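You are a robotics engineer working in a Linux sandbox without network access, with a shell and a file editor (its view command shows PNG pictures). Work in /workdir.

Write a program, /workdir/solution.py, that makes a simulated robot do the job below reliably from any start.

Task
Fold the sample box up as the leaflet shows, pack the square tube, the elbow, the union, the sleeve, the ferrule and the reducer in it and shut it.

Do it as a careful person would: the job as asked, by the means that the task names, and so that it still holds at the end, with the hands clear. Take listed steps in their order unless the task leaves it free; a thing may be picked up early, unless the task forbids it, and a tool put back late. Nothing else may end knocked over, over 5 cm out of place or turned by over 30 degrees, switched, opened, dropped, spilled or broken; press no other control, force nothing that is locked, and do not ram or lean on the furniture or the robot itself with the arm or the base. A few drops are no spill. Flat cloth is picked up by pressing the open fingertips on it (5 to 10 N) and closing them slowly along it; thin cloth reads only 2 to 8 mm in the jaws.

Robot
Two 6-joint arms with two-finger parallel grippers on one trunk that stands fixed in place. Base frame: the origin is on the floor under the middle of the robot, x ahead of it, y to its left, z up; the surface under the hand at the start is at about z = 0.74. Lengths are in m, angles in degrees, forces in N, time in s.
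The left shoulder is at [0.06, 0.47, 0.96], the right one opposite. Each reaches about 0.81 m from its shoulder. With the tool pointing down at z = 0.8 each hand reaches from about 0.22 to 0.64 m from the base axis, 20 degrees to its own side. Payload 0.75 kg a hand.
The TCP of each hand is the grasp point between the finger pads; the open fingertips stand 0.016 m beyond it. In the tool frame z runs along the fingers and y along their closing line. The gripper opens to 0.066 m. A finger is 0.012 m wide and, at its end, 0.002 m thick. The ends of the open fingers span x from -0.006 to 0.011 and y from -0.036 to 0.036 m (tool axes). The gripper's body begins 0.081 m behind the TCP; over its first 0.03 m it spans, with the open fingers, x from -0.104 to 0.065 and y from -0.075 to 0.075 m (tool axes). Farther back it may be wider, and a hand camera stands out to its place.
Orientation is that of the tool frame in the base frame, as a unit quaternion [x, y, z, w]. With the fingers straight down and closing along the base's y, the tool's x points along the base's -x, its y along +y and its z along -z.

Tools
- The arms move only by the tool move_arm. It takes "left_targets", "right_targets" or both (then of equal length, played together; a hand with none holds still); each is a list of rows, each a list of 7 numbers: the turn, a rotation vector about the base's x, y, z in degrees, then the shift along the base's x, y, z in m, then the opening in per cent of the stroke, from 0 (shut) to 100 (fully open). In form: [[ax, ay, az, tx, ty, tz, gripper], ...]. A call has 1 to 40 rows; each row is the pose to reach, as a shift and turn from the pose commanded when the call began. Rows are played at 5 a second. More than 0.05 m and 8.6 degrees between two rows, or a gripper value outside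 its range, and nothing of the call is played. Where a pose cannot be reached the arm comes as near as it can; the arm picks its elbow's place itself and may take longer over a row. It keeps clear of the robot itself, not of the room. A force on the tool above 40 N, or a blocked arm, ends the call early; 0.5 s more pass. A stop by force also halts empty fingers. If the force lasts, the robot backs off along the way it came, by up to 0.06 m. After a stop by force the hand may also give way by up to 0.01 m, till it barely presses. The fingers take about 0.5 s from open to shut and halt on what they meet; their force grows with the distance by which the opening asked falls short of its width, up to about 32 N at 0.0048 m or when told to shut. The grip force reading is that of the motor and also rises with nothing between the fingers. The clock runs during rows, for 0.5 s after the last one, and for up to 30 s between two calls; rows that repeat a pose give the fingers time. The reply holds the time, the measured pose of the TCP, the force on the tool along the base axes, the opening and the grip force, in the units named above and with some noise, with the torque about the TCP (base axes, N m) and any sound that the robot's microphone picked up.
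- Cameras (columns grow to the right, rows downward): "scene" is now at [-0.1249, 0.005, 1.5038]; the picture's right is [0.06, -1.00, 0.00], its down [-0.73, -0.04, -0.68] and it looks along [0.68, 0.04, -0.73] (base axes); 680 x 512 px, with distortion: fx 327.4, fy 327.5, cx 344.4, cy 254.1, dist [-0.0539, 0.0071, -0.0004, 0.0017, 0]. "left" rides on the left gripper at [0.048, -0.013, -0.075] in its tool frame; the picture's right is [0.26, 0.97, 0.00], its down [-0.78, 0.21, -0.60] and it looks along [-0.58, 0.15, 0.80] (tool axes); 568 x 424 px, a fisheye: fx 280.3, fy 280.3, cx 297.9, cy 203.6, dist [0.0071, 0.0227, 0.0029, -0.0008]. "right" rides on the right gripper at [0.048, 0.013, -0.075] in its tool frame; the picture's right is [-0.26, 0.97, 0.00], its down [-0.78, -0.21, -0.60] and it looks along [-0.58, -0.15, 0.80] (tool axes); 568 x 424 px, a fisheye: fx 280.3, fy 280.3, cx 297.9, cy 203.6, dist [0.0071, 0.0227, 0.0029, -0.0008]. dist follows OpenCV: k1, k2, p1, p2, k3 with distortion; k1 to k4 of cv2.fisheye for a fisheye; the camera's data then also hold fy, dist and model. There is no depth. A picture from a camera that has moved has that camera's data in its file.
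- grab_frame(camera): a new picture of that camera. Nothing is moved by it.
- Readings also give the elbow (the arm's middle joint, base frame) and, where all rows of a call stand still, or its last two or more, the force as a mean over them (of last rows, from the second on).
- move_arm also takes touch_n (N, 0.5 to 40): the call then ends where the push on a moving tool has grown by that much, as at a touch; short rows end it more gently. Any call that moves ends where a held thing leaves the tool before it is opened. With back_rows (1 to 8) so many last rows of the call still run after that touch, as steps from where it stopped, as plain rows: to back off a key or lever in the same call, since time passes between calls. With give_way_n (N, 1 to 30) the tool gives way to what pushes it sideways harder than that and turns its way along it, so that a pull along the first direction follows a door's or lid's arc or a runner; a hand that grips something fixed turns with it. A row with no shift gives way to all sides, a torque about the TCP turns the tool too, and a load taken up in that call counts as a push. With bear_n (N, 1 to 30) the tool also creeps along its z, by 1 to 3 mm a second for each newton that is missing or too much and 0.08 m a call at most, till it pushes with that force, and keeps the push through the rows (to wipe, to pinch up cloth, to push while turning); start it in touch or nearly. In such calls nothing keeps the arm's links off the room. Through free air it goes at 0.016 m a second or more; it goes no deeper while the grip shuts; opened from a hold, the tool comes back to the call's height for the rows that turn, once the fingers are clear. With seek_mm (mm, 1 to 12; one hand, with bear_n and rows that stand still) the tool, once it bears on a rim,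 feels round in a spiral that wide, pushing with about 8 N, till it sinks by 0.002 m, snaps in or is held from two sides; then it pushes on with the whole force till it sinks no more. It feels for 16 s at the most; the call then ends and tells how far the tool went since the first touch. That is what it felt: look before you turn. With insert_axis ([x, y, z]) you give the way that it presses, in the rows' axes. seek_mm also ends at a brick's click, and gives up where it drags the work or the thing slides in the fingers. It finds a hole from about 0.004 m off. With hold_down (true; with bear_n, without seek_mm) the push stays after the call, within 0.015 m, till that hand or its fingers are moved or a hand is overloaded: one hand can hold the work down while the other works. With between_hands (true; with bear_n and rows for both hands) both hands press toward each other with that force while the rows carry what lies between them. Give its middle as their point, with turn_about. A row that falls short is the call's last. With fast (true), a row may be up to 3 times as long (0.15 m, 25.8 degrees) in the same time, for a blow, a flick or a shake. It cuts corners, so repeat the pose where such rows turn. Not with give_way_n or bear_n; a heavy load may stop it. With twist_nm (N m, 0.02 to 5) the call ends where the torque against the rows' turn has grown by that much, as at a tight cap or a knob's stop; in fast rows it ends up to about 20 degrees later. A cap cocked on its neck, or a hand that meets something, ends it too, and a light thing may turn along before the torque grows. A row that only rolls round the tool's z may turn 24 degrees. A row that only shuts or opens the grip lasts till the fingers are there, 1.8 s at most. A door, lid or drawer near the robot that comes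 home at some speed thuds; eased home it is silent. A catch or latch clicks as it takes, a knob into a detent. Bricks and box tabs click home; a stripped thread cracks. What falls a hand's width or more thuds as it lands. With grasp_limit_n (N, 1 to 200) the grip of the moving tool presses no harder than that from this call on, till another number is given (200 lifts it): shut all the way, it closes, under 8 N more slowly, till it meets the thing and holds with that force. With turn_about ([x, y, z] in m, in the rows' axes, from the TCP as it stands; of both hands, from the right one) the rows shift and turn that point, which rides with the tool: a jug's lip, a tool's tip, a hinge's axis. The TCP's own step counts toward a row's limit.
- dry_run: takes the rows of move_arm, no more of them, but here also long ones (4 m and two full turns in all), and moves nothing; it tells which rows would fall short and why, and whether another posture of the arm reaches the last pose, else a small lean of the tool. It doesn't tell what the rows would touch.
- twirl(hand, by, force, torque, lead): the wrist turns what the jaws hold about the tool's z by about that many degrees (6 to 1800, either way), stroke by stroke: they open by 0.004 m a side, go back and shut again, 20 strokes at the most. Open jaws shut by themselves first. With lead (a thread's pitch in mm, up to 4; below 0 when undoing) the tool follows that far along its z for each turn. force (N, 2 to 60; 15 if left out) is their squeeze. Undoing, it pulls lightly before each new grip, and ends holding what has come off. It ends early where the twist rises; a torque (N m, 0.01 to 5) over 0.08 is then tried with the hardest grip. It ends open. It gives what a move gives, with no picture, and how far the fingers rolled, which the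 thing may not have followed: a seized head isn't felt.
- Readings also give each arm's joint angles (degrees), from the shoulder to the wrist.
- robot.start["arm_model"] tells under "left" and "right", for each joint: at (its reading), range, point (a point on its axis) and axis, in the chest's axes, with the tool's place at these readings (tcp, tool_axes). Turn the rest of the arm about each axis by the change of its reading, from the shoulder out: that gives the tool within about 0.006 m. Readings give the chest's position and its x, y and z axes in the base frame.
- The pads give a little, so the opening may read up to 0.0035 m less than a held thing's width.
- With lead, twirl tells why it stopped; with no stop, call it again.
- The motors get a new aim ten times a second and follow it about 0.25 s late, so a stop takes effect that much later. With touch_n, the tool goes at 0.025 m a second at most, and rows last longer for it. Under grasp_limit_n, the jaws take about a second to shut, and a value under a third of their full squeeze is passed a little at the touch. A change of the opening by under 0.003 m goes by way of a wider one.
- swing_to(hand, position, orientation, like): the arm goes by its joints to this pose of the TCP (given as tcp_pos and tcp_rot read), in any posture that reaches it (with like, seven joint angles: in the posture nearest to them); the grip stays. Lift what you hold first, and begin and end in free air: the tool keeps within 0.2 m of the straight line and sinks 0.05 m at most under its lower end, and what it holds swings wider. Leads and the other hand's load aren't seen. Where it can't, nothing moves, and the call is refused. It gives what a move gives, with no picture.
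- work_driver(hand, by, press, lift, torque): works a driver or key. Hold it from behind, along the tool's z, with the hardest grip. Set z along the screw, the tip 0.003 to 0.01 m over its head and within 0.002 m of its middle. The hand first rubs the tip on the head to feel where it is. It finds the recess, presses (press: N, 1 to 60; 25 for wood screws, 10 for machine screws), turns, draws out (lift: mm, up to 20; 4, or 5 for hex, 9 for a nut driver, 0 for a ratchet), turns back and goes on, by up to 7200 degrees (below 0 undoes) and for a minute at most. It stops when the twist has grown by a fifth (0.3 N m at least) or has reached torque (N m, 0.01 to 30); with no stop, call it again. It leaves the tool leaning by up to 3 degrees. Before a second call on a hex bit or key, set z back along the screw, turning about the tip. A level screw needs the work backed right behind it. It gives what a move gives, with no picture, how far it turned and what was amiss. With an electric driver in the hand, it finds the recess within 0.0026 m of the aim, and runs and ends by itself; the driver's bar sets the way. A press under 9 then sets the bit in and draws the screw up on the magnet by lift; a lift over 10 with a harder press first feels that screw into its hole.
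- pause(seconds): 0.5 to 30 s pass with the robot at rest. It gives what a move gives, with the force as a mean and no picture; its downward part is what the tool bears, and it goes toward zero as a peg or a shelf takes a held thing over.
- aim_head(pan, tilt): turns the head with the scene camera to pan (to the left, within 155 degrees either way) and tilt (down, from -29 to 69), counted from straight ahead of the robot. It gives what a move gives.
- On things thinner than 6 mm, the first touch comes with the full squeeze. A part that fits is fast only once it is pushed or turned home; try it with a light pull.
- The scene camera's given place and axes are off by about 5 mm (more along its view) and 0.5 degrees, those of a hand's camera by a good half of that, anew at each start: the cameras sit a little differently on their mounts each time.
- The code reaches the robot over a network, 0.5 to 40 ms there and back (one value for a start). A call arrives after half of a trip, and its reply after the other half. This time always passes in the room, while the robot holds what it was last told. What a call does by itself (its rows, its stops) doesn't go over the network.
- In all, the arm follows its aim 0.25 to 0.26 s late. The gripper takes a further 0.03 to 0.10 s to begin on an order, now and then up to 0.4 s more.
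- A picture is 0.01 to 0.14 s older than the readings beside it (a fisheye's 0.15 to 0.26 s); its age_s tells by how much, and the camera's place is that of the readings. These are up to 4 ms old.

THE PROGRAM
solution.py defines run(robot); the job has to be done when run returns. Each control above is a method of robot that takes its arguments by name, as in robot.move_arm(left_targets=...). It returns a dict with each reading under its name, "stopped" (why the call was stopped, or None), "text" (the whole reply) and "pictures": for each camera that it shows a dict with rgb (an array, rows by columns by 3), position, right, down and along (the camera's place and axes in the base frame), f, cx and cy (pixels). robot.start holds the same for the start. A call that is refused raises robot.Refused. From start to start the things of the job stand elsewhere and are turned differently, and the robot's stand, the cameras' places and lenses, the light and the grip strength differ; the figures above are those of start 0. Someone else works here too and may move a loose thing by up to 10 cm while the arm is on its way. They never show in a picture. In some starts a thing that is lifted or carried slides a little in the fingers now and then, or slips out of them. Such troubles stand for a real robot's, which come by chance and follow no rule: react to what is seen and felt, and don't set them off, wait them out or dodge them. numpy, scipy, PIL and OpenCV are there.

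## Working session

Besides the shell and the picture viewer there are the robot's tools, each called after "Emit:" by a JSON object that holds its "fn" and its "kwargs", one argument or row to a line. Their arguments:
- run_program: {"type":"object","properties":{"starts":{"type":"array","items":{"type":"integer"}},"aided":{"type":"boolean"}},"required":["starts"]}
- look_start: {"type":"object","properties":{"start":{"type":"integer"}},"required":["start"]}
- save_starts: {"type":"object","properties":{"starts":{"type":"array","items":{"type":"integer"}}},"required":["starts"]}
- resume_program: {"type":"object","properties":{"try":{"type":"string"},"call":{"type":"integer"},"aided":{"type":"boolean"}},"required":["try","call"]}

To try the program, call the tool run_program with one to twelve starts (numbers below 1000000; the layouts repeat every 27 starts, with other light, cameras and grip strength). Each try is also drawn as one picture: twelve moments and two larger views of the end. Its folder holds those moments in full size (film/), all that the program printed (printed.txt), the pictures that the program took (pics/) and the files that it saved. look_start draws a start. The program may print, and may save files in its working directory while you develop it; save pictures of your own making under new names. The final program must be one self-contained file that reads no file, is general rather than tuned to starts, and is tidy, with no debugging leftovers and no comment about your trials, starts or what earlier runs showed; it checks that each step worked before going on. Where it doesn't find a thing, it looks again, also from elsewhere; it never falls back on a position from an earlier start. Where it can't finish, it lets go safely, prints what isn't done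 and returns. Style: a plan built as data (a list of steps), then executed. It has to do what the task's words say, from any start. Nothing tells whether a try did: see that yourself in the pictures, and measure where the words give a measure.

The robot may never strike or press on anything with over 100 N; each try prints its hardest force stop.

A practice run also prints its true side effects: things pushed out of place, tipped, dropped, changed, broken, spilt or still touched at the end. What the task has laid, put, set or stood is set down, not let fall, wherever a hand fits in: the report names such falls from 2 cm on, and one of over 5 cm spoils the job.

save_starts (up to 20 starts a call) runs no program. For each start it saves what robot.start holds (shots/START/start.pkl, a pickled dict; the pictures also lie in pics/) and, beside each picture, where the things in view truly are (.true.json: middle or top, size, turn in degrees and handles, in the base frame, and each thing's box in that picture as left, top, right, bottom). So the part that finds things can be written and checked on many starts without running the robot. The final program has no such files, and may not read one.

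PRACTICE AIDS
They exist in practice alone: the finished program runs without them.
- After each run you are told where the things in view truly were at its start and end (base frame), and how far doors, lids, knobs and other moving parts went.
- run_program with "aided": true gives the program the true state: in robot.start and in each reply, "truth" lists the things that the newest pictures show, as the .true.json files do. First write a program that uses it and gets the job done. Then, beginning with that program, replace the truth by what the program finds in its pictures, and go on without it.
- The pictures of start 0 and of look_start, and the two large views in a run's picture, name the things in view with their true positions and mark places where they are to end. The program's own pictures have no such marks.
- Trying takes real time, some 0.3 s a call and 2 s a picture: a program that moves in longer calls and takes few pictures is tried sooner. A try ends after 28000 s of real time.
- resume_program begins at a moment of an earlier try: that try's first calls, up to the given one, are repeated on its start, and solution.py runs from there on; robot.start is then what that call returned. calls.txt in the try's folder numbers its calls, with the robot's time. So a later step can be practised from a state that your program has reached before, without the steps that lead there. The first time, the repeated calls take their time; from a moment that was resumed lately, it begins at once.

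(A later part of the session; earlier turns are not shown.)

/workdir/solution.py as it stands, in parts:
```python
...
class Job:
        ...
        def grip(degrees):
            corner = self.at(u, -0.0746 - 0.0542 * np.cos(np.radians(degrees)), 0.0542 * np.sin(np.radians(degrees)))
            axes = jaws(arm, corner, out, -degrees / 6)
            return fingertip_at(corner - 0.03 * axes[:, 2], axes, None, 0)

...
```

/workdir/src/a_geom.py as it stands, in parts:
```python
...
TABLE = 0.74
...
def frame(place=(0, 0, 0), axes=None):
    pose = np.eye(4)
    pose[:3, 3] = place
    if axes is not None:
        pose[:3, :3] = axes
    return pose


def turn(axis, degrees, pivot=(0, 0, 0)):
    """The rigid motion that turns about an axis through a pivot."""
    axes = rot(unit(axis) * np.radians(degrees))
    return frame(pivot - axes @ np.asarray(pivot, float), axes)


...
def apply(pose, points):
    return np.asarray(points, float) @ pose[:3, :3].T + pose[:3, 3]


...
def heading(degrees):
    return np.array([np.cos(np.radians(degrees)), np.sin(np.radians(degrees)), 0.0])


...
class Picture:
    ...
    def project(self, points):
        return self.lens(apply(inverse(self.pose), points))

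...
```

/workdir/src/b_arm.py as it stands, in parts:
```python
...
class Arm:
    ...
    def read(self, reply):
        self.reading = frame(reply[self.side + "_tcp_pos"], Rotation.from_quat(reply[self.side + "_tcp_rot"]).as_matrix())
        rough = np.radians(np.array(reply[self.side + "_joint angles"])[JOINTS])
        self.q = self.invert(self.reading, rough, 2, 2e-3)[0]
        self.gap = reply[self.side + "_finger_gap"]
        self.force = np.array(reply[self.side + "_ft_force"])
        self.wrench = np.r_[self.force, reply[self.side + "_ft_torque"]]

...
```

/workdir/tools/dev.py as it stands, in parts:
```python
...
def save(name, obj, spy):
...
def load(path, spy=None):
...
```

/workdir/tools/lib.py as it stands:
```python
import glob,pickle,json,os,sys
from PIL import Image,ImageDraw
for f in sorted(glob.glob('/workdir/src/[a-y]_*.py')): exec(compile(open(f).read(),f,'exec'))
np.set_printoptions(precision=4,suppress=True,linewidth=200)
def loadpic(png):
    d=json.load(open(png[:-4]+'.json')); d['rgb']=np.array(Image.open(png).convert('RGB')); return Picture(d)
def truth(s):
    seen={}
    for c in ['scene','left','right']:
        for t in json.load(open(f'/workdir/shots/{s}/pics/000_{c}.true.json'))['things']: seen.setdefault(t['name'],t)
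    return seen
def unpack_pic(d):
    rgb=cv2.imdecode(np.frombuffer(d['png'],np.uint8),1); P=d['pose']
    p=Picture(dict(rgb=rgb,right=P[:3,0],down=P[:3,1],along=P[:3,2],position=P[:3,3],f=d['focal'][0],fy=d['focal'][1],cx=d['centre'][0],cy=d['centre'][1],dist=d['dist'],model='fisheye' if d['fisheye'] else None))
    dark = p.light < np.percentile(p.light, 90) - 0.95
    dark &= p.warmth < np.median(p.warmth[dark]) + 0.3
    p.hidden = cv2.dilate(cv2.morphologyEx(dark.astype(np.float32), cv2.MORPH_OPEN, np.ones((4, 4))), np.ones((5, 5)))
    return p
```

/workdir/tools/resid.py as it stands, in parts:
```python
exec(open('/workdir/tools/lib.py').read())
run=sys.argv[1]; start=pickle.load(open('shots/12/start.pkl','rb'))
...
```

Emit:
{"fn": "run_program", "kwargs": {
  "starts": [5,10,19,21],
  "aided": true
}}

```text
start 5: the program ran to its end; ended at 97 s after 55 calls; force stops 0; side effects: none; picture: runs/049_start5/film.png
truly, at the start (base frame, m): sample box middle [0.403, 0.02, 0.741], turned 157.0 degrees; square tube middle [0.325, 0.448, 0.75], turned -87.0 degrees; sample box inside top [0.403, 0.019, 0.742], turned 157.0 degrees; elbow middle [0.387, 0.34, 0.752], turned -139.0 degrees; union middle [0.61, 0.312, 0.755], turned 28.0 degrees; sleeve middle [0.571, -0.245, 0.75], turned 154.0 degrees; ferrule middle [0.384, -0.401, 0.751], turned -20.0 degrees; reducer middle [0.312, -0.253, 0.757], turned -94.0 degrees; sample box back wall middle [0.364, -0.073, 0.741], turned to 0.0 degrees (shut 90.0, open 0.0); sample box lid middle [0.326, -0.164, 0.741], turned to -0.0 degrees (shut 90.0, open 0.0); sample box right back ear middle [0.246, -0.023, 0.741], turned to 0.0 degrees (shut 90.0, open 0.0); sample box right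 lid wing middle [0.215, -0.121, 0.741], turned to 0.0 degrees (shut 90.0, open 0.0); sample box left back ear middle [0.482, -0.122, 0.741], turned to 0.0 degrees (shut 90.0, open 0.0); sample box left lid wing middle [0.434, -0.213, 0.741], turned to 0.0 degrees (shut 90.0, open 0.0); sample box right front ear middle [0.325, 0.163, 0.741], turned to -0.0 degrees (shut 90.0, open 0.0); sample box right side middle [0.285, 0.07, 0.741], turned to -0.0 degrees (shut 90.0, open 0.0)
truly, at the end (base frame, m): sample box middle [0.403, 0.02, 0.741], turned 157.0 degrees; square tube middle [0.325, 0.448, 0.75], turned -87.0 degrees; sample box inside top [0.403, 0.019, 0.742], turned 157.0 degrees; elbow middle [0.387, 0.34, 0.752], turned -139.0 degrees; union middle [0.61, 0.312, 0.755], turned 28.0 degrees; sleeve middle [0.571, -0.245, 0.75], turned 154.0 degrees; ferrule middle [0.384, -0.401, 0.751], turned -20.0 degrees; reducer middle [0.312, -0.253, 0.757], turned -94.0 degrees; sample box lid flap middle [0.29, -0.25, 0.741], turned to -0.0 degrees (shut 90.0, open 0.0); sample box left lid wing middle [0.434, -0.213, 0.741], turned to 0.0 degrees (shut 90.0, open 0.0); sample box right front ear middle [0.325, 0.163, 0.741], turned to -0.0 degrees (shut 90.0, open 0.0); sample box lid middle [0.326, -0.164, 0.741], turned to -0.0 degrees (shut 90.0, open 0.0)
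truly, parts that move: sample box back wall turns from 90 (shut) to 0 (open) degrees: 0 at the start, 0 to 0 on the way, 0 at the end; sample box lid turns from 90 (shut) to 0 (open) degrees: -0 at the start, -0 to -0 on the way, -0 at the end; sample box right back ear turns from 90 (shut) to 0 (open) degrees: 0 at the start, 0 to 0 on the way, 0 at the end; sample box right lid wing turns from 90 (shut) to 0 (open) degrees: 0 at the start, 0 to 0 on the way, 0 at the end; sample box left back ear turns from 90 (shut) to 0 (open) degrees: 0 at the start, 0 to 0 on the way, 0 at the end; sample box left lid wing turns from 90 (shut) to 0 (open) degrees: 0 at the start, 0 to 0 on the way, 0 at the end; sample box right front ear turns from 90 (shut) to 0 (open) degrees: -0 at the start, -0 to -0 on the way, -0 at the end; sample box right side turns from 90 (shut) to 0 (open) degrees: -0 at the start, -0 to -0 on the way, -0 at the end
calibrated {'left': 7, 'right': 7} 0.95
27 cal: box 405 24 158.0 / 403 20 157 t0 | 
{'left': [-1.0, -0.1, -0.1, 1.1, 1.6, -0.9], 'right': [1.1, 0.1, -0.2, -1.3, -1.7, 0.6]}
== saved cal after call 27 t=29.9

start 10: the program ran to its end; ended at 103 s after 55 calls; force stops 0; side effects: none; picture: runs/049_start10/film.png
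truly, at the start (base frame, m): sample box middle [0.416, -0.04, 0.741], turned 28.0 degrees; square tube middle [0.338, 0.325, 0.75], turned -141.0 degrees; sample box inside top [0.415, -0.039, 0.742], turned 28.0 degrees; elbow middle [0.563, 0.3, 0.752], turned -120.0 degrees; union middle [0.638, -0.095, 0.755], turned 57.0 degrees; sleeve middle [0.312, -0.533, 0.75], turned -92.0 degrees; ferrule middle [0.474, -0.352, 0.751], turned 138.0 degrees; reducer middle [0.349, -0.43, 0.755], turned 151.0 degrees; sample box back wall middle [0.368, 0.049, 0.741], turned to -0.0 degrees (shut 90.0, open 0.0); sample box lid middle [0.321, 0.135, 0.741], turned to -0.0 degrees (shut 90.0, open 0.0); sample box right lid wing middle [0.423, 0.195, 0.741], turned to 0.0 degrees (shut 90.0, open 0.0); sample box left lid wing middle [0.215, 0.082, 0.741], turned to 0.0 degrees (shut 90.0, open 0.0); sample box right back ear middle [0.48, 0.109, 0.741], turned to 0.0 degrees (shut 90.0, open 0.0); sample box left back ear middle [0.255, -0.012, 0.741], turned to 0.0 degrees (shut 90.0, open 0.0); sample box lid flap middle [0.276, 0.218, 0.741], turned to 0.0 degrees (shut 90.0, open 0.0); sample box right side middle [0.529, 0.021, 0.741], turned to -0.0 degrees (shut 90.0, open 0.0)
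truly, at the end (base frame, m): sample box middle [0.416, -0.04, 0.741], turned 28.0 degrees; square tube middle [0.338, 0.325, 0.75], turned -141.0 degrees; sample box inside top [0.415, -0.039, 0.742], turned 28.0 degrees; elbow middle [0.563, 0.3, 0.752], turned -120.0 degrees; union middle [0.638, -0.095, 0.755], turned 57.0 degrees; sleeve middle [0.312, -0.533, 0.75], turned -92.0 degrees; ferrule middle [0.474, -0.352, 0.751], turned 138.0 degrees; reducer middle [0.349, -0.43, 0.755], turned 151.0 degrees; sample box lid flap middle [0.276, 0.218, 0.741], turned to 0.0 degrees (shut 90.0, open 0.0); sample box left front ear middle [0.352, -0.19, 0.741], turned to -0.0 degrees (shut 90.0, open 0.0); sample box right lid wing middle [0.423, 0.195, 0.741], turned to 0.0 degrees (shut 90.0, open 0.0); sample box lid middle [0.321, 0.135, 0.741], turned to -0.0 degrees (shut 90.0, open 0.0)
truly, parts that move: sample box back wall turns from 90 (shut) to 0 (open) degrees: -0 at the start, -0 to -0 on the way, -0 at the end; sample box lid turns from 90 (shut) to 0 (open) degrees: -0 at the start, -0 to -0 on the way, -0 at the end; sample box right lid wing turns from 90 (shut) to 0 (open) degrees: 0 at the start, 0 to 0 on the way, 0 at the end; sample box left lid wing turns from 90 (shut) to 0 (open) degrees: 0 at the start, 0 to 0 on the way, 0 at the end; sample box right back ear turns from 90 (shut) to 0 (open) degrees: 0 at the start, 0 to 0 on the way, 0 at the end; sample box left back ear turns from 90 (shut) to 0 (open) degrees: 0 at the start, 0 to 0 on the way, 0 at the end; sample box lid flap turns from 90 (shut) to 0 (open) degrees: 0 at the start, 0 to 0 on the way, 0 at the end; sample box right side turns from 90 (shut) to 0 (open) degrees: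 -0 at the start, -0 to -0 on the way, -0 at the end
calibrated {'left': 7, 'right': 7} 0.92
27 cal: box 420 -36 28.9 / 416 -40 28 t0 | 
{'left': [-0.1, 0.1, -0.3, -1.8, 1.0, 0.6], 'right': [0.3, 0.1, -0.2, 0.5, -1.8, -2.2]}
== saved cal after call 27 t=30.5

start 19: the program ran to its end; ended at 109 s after 55 calls; force stops 0; side effects: none; picture: runs/049_start19/film.png
truly, at the start (base frame, m): sample box middle [0.461, 0.124, 0.741], turned 144.0 degrees; square tube middle [0.396, 0.368, 0.75], turned 67.0 degrees; sample box inside top [0.46, 0.123, 0.742], turned 144.0 degrees; elbow middle [0.596, 0.422, 0.752], turned -100.0 degrees; union middle [0.679, 0.32, 0.755], turned 152.0 degrees; sleeve middle [0.563, -0.26, 0.75], turned -91.0 degrees; ferrule middle [0.352, -0.371, 0.751], turned 1.0 degrees; reducer middle [0.419, -0.291, 0.755], turned 11.0 degrees; sample box lid flap middle [0.289, -0.115, 0.741], turned to 0.0 degrees (shut 90.0, open 0.0); sample box right back ear middle [0.298, 0.116, 0.741], turned to 0.0 degrees (shut 90.0, open 0.0); sample box lid middle [0.344, -0.038, 0.741], turned to -0.0 degrees (shut 90.0, open 0.0); sample box right side middle [0.357, 0.199, 0.741], turned to 0.0 degrees (shut 90.0, open 0.0); sample box right lid wing middle [0.246, 0.028, 0.741], turned to 0.0 degrees (shut 90.0, open 0.0); sample box back wall middle [0.401, 0.041, 0.741], turned to -0.0 degrees (shut 90.0, open 0.0); sample box right front ear middle [0.417, 0.281, 0.741], turned to -0.0 degrees (shut 90.0, open 0.0); sample box left lid wing middle [0.438, -0.111, 0.741], turned to 0.0 degrees (shut 90.0, open 0.0)
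truly, at the end (base frame, m): sample box middle [0.461, 0.124, 0.741], turned 144.0 degrees; square tube middle [0.396, 0.368, 0.75], turned 67.0 degrees; sample box inside top [0.46, 0.123, 0.742], turned 144.0 degrees; elbow middle [0.596, 0.422, 0.752], turned -100.0 degrees; union middle [0.679, 0.32, 0.755], turned 152.0 degrees; sleeve middle [0.563, -0.26, 0.75], turned -91.0 degrees; ferrule middle [0.352, -0.371, 0.751], turned 1.0 degrees; reducer middle [0.419, -0.291, 0.755], turned 11.0 degrees; sample box right front ear middle [0.417, 0.281, 0.741], turned to -0.0 degrees (shut 90.0, open 0.0); sample box right side middle [0.357, 0.199, 0.741], turned to 0.0 degrees (shut 90.0, open 0.0); sample box inner wall middle [0.554, 0.253, 0.741], turned to -0.0 degrees (shut 90.0, open 0.0)
truly, parts that move: sample box lid flap turns from 90 (shut) to 0 (open) degrees: 0 at the start, 0 to 0 on the way, 0 at the end; sample box right back ear turns from 90 (shut) to 0 (open) degrees: 0 at the start, 0 to 0 on the way, 0 at the end; sample box lid turns from 90 (shut) to 0 (open) degrees: -0 at the start, -0 to -0 on the way, -0 at the end; sample box right side turns from 90 (shut) to 0 (open) degrees: 0 at the start, 0 to 0 on the way, 0 at the end; sample box right lid wing turns from 90 (shut) to 0 (open) degrees: 0 at the start, 0 to 0 on the way, 0 at the end; sample box back wall turns from 90 (shut) to 0 (open) degrees: -0 at the start, -0 to -0 on the way, -0 at the end; sample box right front ear turns from 90 (shut) to 0 (open) degrees: -0 at the start, -0 to -0 on the way, -0 at the end; sample box left lid wing turns from 90 (shut) to 0 (open) degrees: 0 at the start, 0 to 0 on the way, 0 at the end
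calibrated {'left': 7, 'right': 7} 0.98
27 cal: box 465 124 144.5 / 461 124 144 t0 | 
{'left': [-0.2, -0.1, 0.1, -0.1, -0.3, 1.0], 'right': [0.6, 0.3, -0.1, -1.7, -1.6, -0.6]}
== saved cal after call 27 t=32.3

start 21: the program ran to its end; ended at 105 s after 55 calls; force stops 0; side effects: none; picture: runs/049_start21/film.png
truly, at the start (base frame, m): sample box middle [0.443, -0.022, 0.741], turned 175.0 degrees; square tube middle [0.545, 0.484, 0.75], turned -84.0 degrees; sample box inside top [0.443, -0.023, 0.742], turned 175.0 degrees; elbow middle [0.555, 0.383, 0.752], turned -129.0 degrees; union middle [0.582, 0.297, 0.755], turned 116.0 degrees; sleeve middle [0.316, -0.265, 0.752], turned 148.0 degrees; ferrule middle [0.577, -0.495, 0.751], turned -66.0 degrees; reducer middle [0.324, -0.342, 0.756], turned 129.0 degrees; sample box inner wall middle [0.457, 0.138, 0.741], turned to -0.0 degrees (shut 90.0, open 0.0); sample box wall top middle [0.454, 0.109, 0.741], turned to -0.0 degrees (shut 90.0, open 0.0); sample box right back ear middle [0.307, -0.111, 0.741], turned to 0.0 degrees (shut 90.0, open 0.0); sample box front wall middle [0.452, 0.08, 0.741], turned to -0.0 degrees (shut 90.0, open 0.0); sample box back wall middle [0.434, -0.123, 0.741], turned to -0.0 degrees (shut 90.0, open 0.0); sample box right lid wing middle [0.307, -0.214, 0.741], turned to 0.0 degrees (shut 90.0, open 0.0); sample box right front ear middle [0.324, 0.091, 0.741], turned to 0.0 degrees (shut 90.0, open 0.0); sample box right side middle [0.315, -0.01, 0.741], turned to 0.0 degrees (shut 90.0, open 0.0)
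truly, at the end (base frame, m): sample box middle [0.443, -0.022, 0.741], turned 175.0 degrees; square tube middle [0.545, 0.484, 0.75], turned -84.0 degrees; sample box inside top [0.443, -0.023, 0.742], turned 175.0 degrees; elbow middle [0.555, 0.383, 0.752], turned -129.0 degrees; union middle [0.582, 0.297, 0.755], turned 116.0 degrees; sleeve middle [0.316, -0.265, 0.752], turned 148.0 degrees; ferrule middle [0.577, -0.495, 0.751], turned -66.0 degrees; reducer middle [0.324, -0.342, 0.756], turned 129.0 degrees; sample box lid flap middle [0.417, -0.314, 0.741], turned to -0.0 degrees (shut 90.0, open 0.0); sample box right lid wing middle [0.307, -0.214, 0.741], turned to 0.0 degrees (shut 90.0, open 0.0); sample box lid middle [0.425, -0.22, 0.741], turned to -0.0 degrees (shut 90.0, open 0.0)
truly, parts that move: sample box inner wall turns from 90 (shut) to 0 (open) degrees: -0 at the start, -0 to -0 on the way, -0 at the end; sample box wall top turns from 90 (shut) to 0 (open) degrees: -0 at the start, -0 to -0 on the way, -0 at the end; sample box right back ear turns from 90 (shut) to 0 (open) degrees: 0 at the start, 0 to 0 on the way, 0 at the end; sample box front wall turns from 90 (shut) to 0 (open) degrees: -0 at the start, -0 to -0 on the way, -0 at the end; sample box back wall turns from 90 (shut) to 0 (open) degrees: -0 at the start, -0 to -0 on the way, -0 at the end; sample box right lid wing turns from 90 (shut) to 0 (open) degrees: 0 at the start, 0 to 0 on the way, 0 at the end; sample box right front ear turns from 90 (shut) to 0 (open) degrees: 0 at the start, 0 to 0 on the way, 0 at the end; sample box right side turns from 90 (shut) to 0 (open) degrees: 0 at the start, 0 to 0 on the way, 0 at the end
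calibrated {'left': 7, 'right': 7} 0.99
27 cal: box 441 -21 174.9 / 443 -22 175 t0 | 
{'left': [0.4, 0.2, -0.2, -1.3, 0.8, 2.7], 'right': [1.1, 0.3, -0.6, -2.9, 1.2, -1.5]}
== saved cal after call 27 t=30.0
```

```bash
cd /workdir && cat > /tmp/p3.py <<'E'
exec(open('/workdir/tools/lib.py').read())
names=['square tube','elbow','union','sleeve','ferrule','reducer']
o=Image.new('RGB',(8*210,6*210))
for j,s in enumerate((5,10,19,21)):
    D=pickle.load(open(f'/workdir/runs/049_start{s}/parts.pkl','rb')); k={}
    for c in D['close']:
        p=unpack_pic(c['pic']); n=c['name']; k[n]=k.get(n,-1)+1
        u,v=p.project(np.array(c['truth'][n]['centre']))
        o.paste(Image.fromarray(p.rgb).crop((int(u)-105,int(v)-105,int(u)+105,int(v)+105)).rotate(180),((2*j+k[n])*210,names.index(n)*210))
o.save('/tmp/m.png')
o=Image.new('RGB',(680*2,512*2))
for j,s in enumerate((5,10,19,21)):
    D=pickle.load(open(f'/workdir/runs/049_start{s}/parts.pkl','rb')); o.paste(Image.fromarray(unpack_pic(D['scene']).rgb),(j%2*680,j//2*512))
o.save('/tmp/m2.png')
E
python3 /tmp/p3.py
```

```text
(no output)
```

View /tmp/m.png

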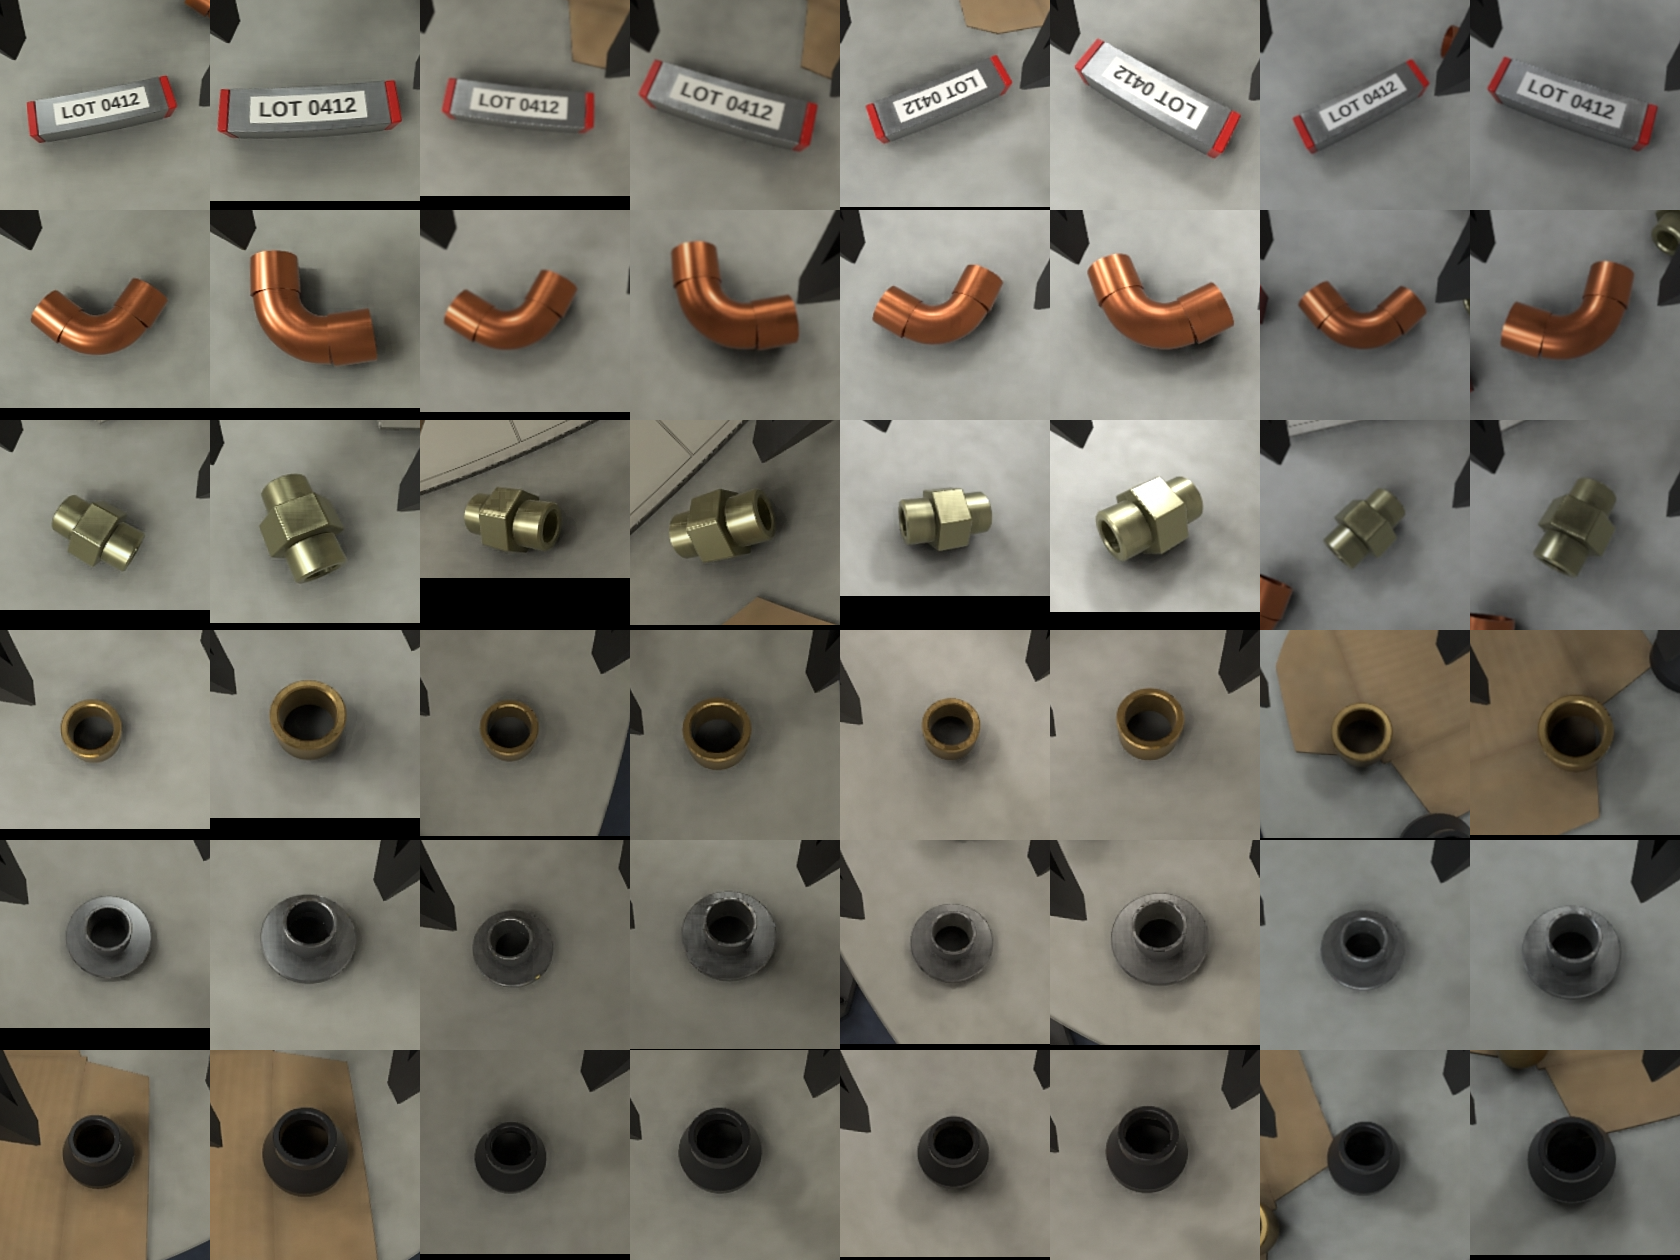

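View /tmp/m2.png

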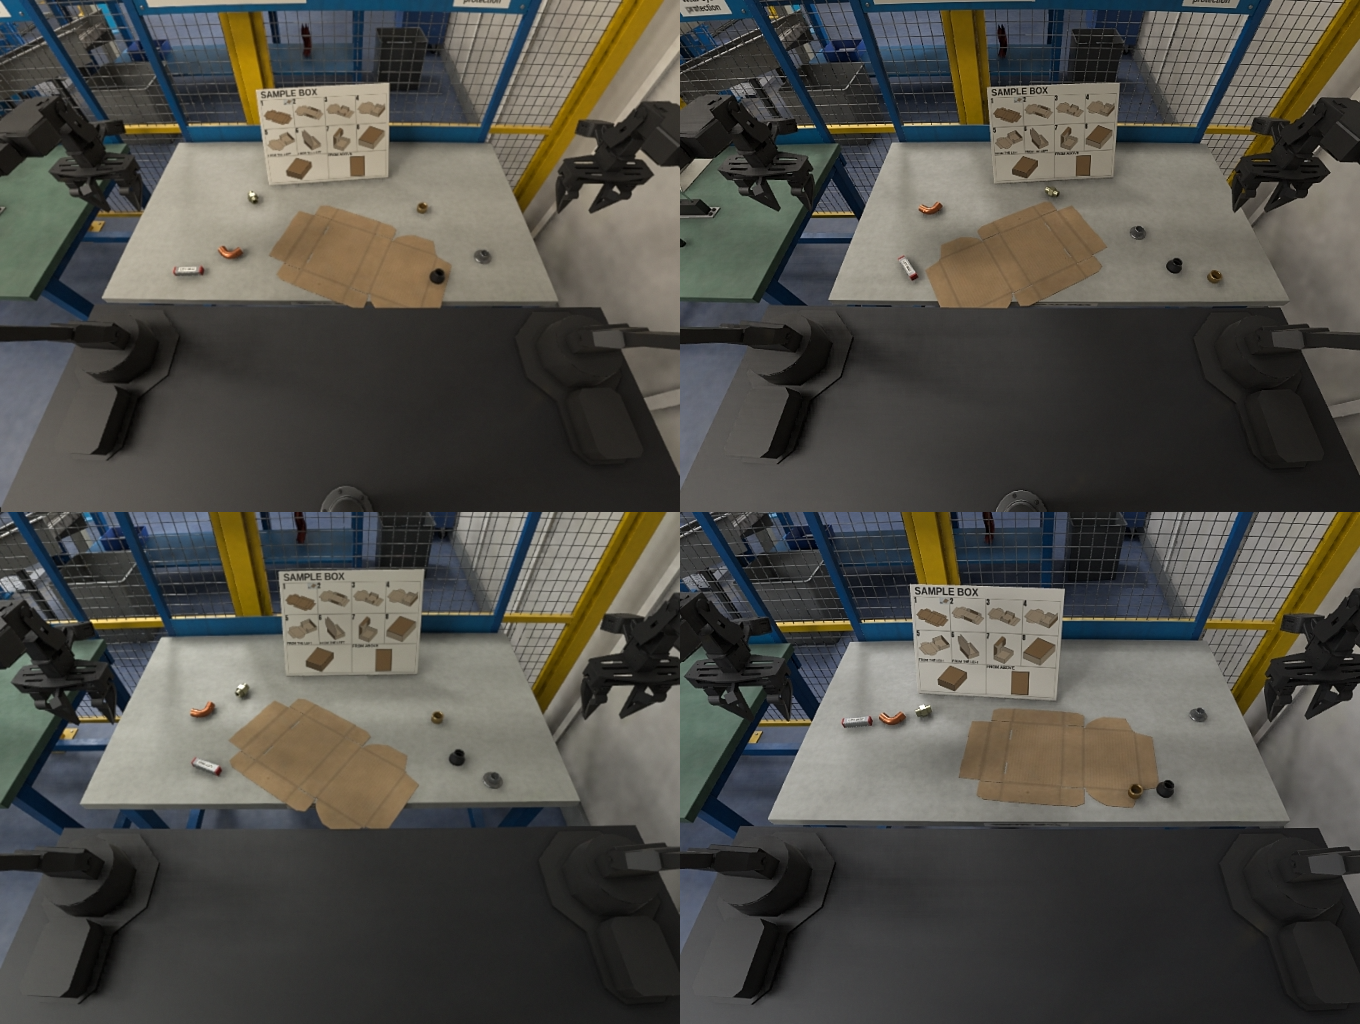

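```bash
cd /workdir && cat > src/f_parts.py <<'E'


# ---------------------------------------------------------------- the parts

def ring(centre, axis, radius, corners=24, phase=0.0):
    """The corners of a regular polygon round an axis that is level or upright."""
    first = X if abs(axis[2]) > 0.9 else np.cross(Z, axis)
    angles = np.radians(phase + np.arange(corners) * 360 / corners)[:, None]
    return np.add(centre, radius * (first * np.cos(angles) + np.cross(axis, first) * np.sin(angles)))


def turned(*profile):
    """The rings of an upright round part, from pairs of height and radius."""
    return [ring(Z * height, Z, radius) for height, radius in profile]


def elbow_rings(bend=0.028, socket=0.019):
    stations = [(-45, -socket, 0.012), (-45, -socket / 2, 0.012), (-45, 0, 0.012)] + [(a, 0, 0.011) for a in (-42, -21, 0, 21, 42)]
    stations += [(45, 0, 0.012), (45, socket / 2, 0.012), (45, socket, 0.012)]
    return [ring(bend * (Y + heading(a - 90)) + heading(a) * more + Z * 0.012, heading(a), radius) for a, more, radius in stations]


class Kind:
    """A kind of part. Its frame lies on the table under the place to grip it, with y along the jaws' closing line.

    rings: cross sections that span its shape. period: the turn after which it looks the same (0 if round).
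    width: what the jaws meet. height: of the fingertips when they grip.
    """

    def __init__(self, rings, period, width, height):
        self.rings, self.period, self.width, self.height = rings, period, width, height
        self.points = np.vstack(rings)


KINDS = {
    "square tube": Kind([ring((x, 0, 0.01), X, 0.0141, 4, 45) for x in np.linspace(-0.04, 0.04, 17)], 180, 0.02, 0.005),
    "elbow": Kind(elbow_rings(), 360, 0.023, 0.004),
    "union": Kind([ring((x, 0, 0.015), X, *((0.0173, 6) if abs(x) < 0.0075 else (0.0105,)))
                   for x in (-0.022, -0.015, -0.008, -0.007, 0, 0.007, 0.008, 0.015, 0.022)], 180, 0.034, 0.006),
    "sleeve": Kind(turned((0, 0.0165), (0.01, 0.0165), (0.02, 0.0165)), 0, 0.033, 0.005),
    "ferrule": Kind(turned((0, 0.0252), (0.003, 0.0252), (0.0075, 0.0127), (0.0215, 0.0127)), 0, 0.0254, 0.01),
    "reducer": Kind(turned((0, 0.0212), (0.006, 0.0212), (0.015, 0.0173), (0.024, 0.0134), (0.03, 0.0134)), 0, 0.042, 0.002),
}
E
cat > /tmp/p4.py <<'E'
exec(open('/workdir/tools/lib.py').read())
def true_pose(n,t):
    c=np.array(t['centre']); P=frame((c[0],c[1],TABLE))@turn(Z,t['yaw'])
    if n=='elbow': P=P@turn(Z,EY)@frame((0,-.0128,0))
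    return P
EY=float(sys.argv[1])
names=list(KINDS)
o=Image.new('RGB',(5*300,3*300))
for j,s in enumerate((5,10,19,21)):
    D=pickle.load(open(f'/workdir/runs/049_start{s}/parts.pkl','rb')); k={}
    off=(D['box'][:3,3]-D['truth']['sample box']['centre'])*[1,1,0]
    for c in D['close']:
        p=unpack_pic(c['pic']); n=c['name']; k[n]=k.get(n,-1)+1
        if not k[n]: continue
        P=frame(off)@true_pose(n,c['truth'][n]); m=np.zeros((424*2,568*2),np.uint8); R=KINDS[n].rings
        for a,b in zip(R,R[1:]): cv2.fillConvexPoly(m,cv2.convexHull((p.project(apply(P,np.vstack([a,b])))*2+.5).round().astype(np.int32)),1)
        im=cv2.resize(np.ascontiguousarray(p.rgb),None,fx=2,fy=2); im[(m-cv2.erode(m,np.ones((3,3))))>0]=(0,255,255)
        u,v=p.project(np.array(c['truth'][n]['centre']))*2
        i=names.index(n)
        pos={0:(4,0),1:(j,0),2:(j,1),3:(4,1),4:(j%2,2),5:(2+j%2,2)}[i]
        o.paste(Image.fromarray(im).crop((int(u)-150,int(v)-150,int(u)+150,int(v)+150)).rotate(180),(pos[0]*300,pos[1]*300))
o.save('/tmp/m.png')
E
python3 /tmp/p4.py 45
```

```text
(no output)
```

View /tmp/m.png

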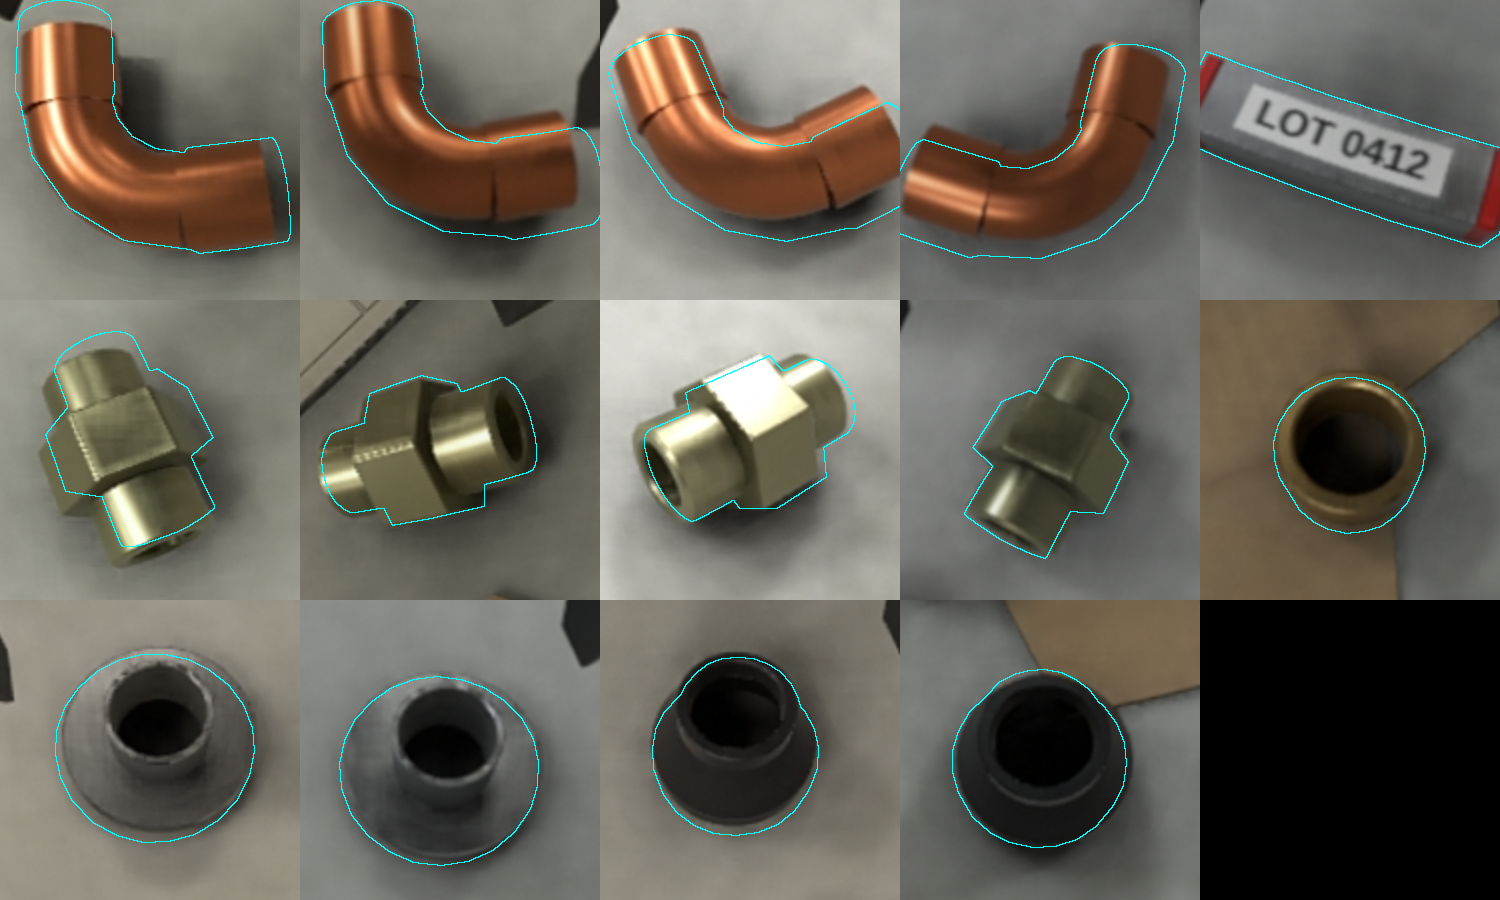

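```bash
cd /workdir && sed -i 's/def elbow_rings(bend=0.028, socket=0.019)/def elbow_rings(bend=0.027, socket=0.017)/' src/f_parts.py && cat >> tools/lib.py <<'E'
def true_pose(n,t):
    c=np.array(t['centre']); P=frame((c[0],c[1],TABLE))@turn(Z,t['yaw'])
    if n=='elbow': P=P@turn(Z,45)@frame((0,-.0105,0))
    return P
E
cat > /tmp/p5.py <<'E'
exec(open('/workdir/tools/lib.py').read())
np.set_printoptions(precision=2)
S={}
def stats(p,n,P,key):
    m=np.zeros(p.light.shape,np.uint8); R=KINDS[n].rings
    for a,b in zip(R,R[1:]): cv2.fillConvexPoly(m,cv2.convexHull((p.project(apply(P,np.vstack([a,b])))).round().astype(np.int32)),1)
    k=3 if not p.fisheye else 7
    ins=cv2.erode(m,np.ones((k,k)))>0; out=(cv2.dilate(m,np.ones((6*k,6*k)))-cv2.dilate(m,np.ones((3*k,3*k))))>0
    v=np.log(gaussian_filter(p.rgb.astype(float)+4,(.7,.7,0))); F=np.stack([v[...,0]-v[...,1],v[...,1]-v[...,2],p.light],-1)
    if ins.sum()<5: return
    bg=np.median(F[out],0); S.setdefault((key,n),[]).append(np.percentile(F[ins]-bg,[10,50,90],axis=0))
    return F,bg
for s in (5,10,19,21):
    D=pickle.load(open(f'/workdir/runs/049_start{s}/parts.pkl','rb')); off=(D['box'][:3,3]-D['truth']['sample box']['centre'])*[1,1,0]
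    sc=unpack_pic(D['scene'])
    for n in KINDS: F,bg=stats(sc,n,frame(off)@true_pose(n,D['truth'][n]),'scene')
    u,v=sc.project(D['box'][:3,3]).astype(int); u2,v2=sc.project(np.array([.65,0.,.74])).astype(int); print('card',F[v,u]-F[v2,u2],'table',F[v2,u2])
    for c in D['close']:
        p=unpack_pic(c['pic']); n=c['name']; stats(p,n,frame(off)@true_pose(n,c['truth'][n]),'hand')
for k,v in sorted(S.items()):
    v=np.array(v); print(k,'RG',np.median(v[:,:,0],0),'GB',np.median(v[:,:,1],0),'L',np.median(v[:,:,2],0),'| med range',v[:,1].min(0),v[:,1].max(0))
E
python3 /tmp/p5.py
```

```text
card [ 0.18  0.23 -0.22] table [0.04 0.12 4.96]
card [ 0.18  0.23 -0.15] table [0.04 0.1  4.77]
card [ 0.18  0.23 -0.27] table [0.01 0.08 4.96]
card [ 0.16  0.21 -0.28] table [0.03 0.07 4.93]
('hand', 'elbow') RG [0.31 0.54 0.58] GB [0.22 0.43 0.48] L [-0.84 -0.6   0.08] | med range [ 0.54  0.41 -0.74] [ 0.56  0.44 -0.47]
('hand', 'ferrule') RG [-0.02 -0.    0.01] GB [-0.05 -0.03  0.02] L [-2.29 -0.72 -0.25] | med range [-0.01 -0.05 -0.83] [ 0.   -0.02 -0.53]
('hand', 'reducer') RG [-0.03  0.    0.04] GB [-0.07 -0.03  0.02] L [-2.99 -1.29 -0.9 ] | med range [-0.1  -0.19 -1.57] [ 0.01 -0.01 -1.16]
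('hand', 'sleeve') RG [-0.    0.12  0.2 ] GB [0.   0.23 0.46] L [-2.26 -1.03 -0.4 ] | med range [ 0.03  0.14 -1.45] [ 0.16  0.33 -1.  ]
('hand', 'square tube') RG [-0.02 -0.    0.04] GB [-0.05 -0.02 -0.01] L [-0.37  0.04  0.52] | med range [-0.   -0.03 -0.26] [ 0.01 -0.01  0.39]
('hand', 'union') RG [0.01 0.03 0.04] GB [0.17 0.24 0.27] L [-0.82 -0.42  0.21] | med range [ 0.02  0.22 -0.69] [ 0.03  0.24 -0.21]
('scene', 'elbow') RG [0.28 0.43 0.58] GB [0.18 0.32 0.51] L [-1.1  -0.68 -0.05] | med range [ 0.42  0.3  -0.75] [ 0.44  0.33 -0.37]
('scene', 'ferrule') RG [-0.01 -0.    0.01] GB [-0.04 -0.03 -0.  ] L [-0.92 -0.69 -0.38] | med range [-0.   -0.03 -0.72] [ 0.   -0.02 -0.61]
('scene', 'reducer') RG [-0.02  0.    0.03] GB [-0.07 -0.03  0.02] L [-2.08 -1.4  -1.05] | med range [-0.05 -0.13 -1.44] [ 0.01 -0.02 -1.26]
('scene', 'sleeve') RG [0.08 0.16 0.26] GB [0.14 0.36 0.64] L [-1.25 -0.75 -0.46] | med range [ 0.07  0.24 -0.77] [ 0.17  0.4  -0.71]
('scene', 'square tube') RG [-0.01  0.    0.35] GB [-0.04 -0.03 -0.  ] L [-0.69  0.07  0.25] | med range [-0.   -0.04 -0.33] [ 0.   -0.02  0.15]
('scene', 'union') RG [-0.    0.01  0.04] GB [0.01 0.18 0.27] L [-0.9  -0.44  0.3 ] | med range [ 0.01  0.13 -0.68] [ 0.02  0.2  -0.15]
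```

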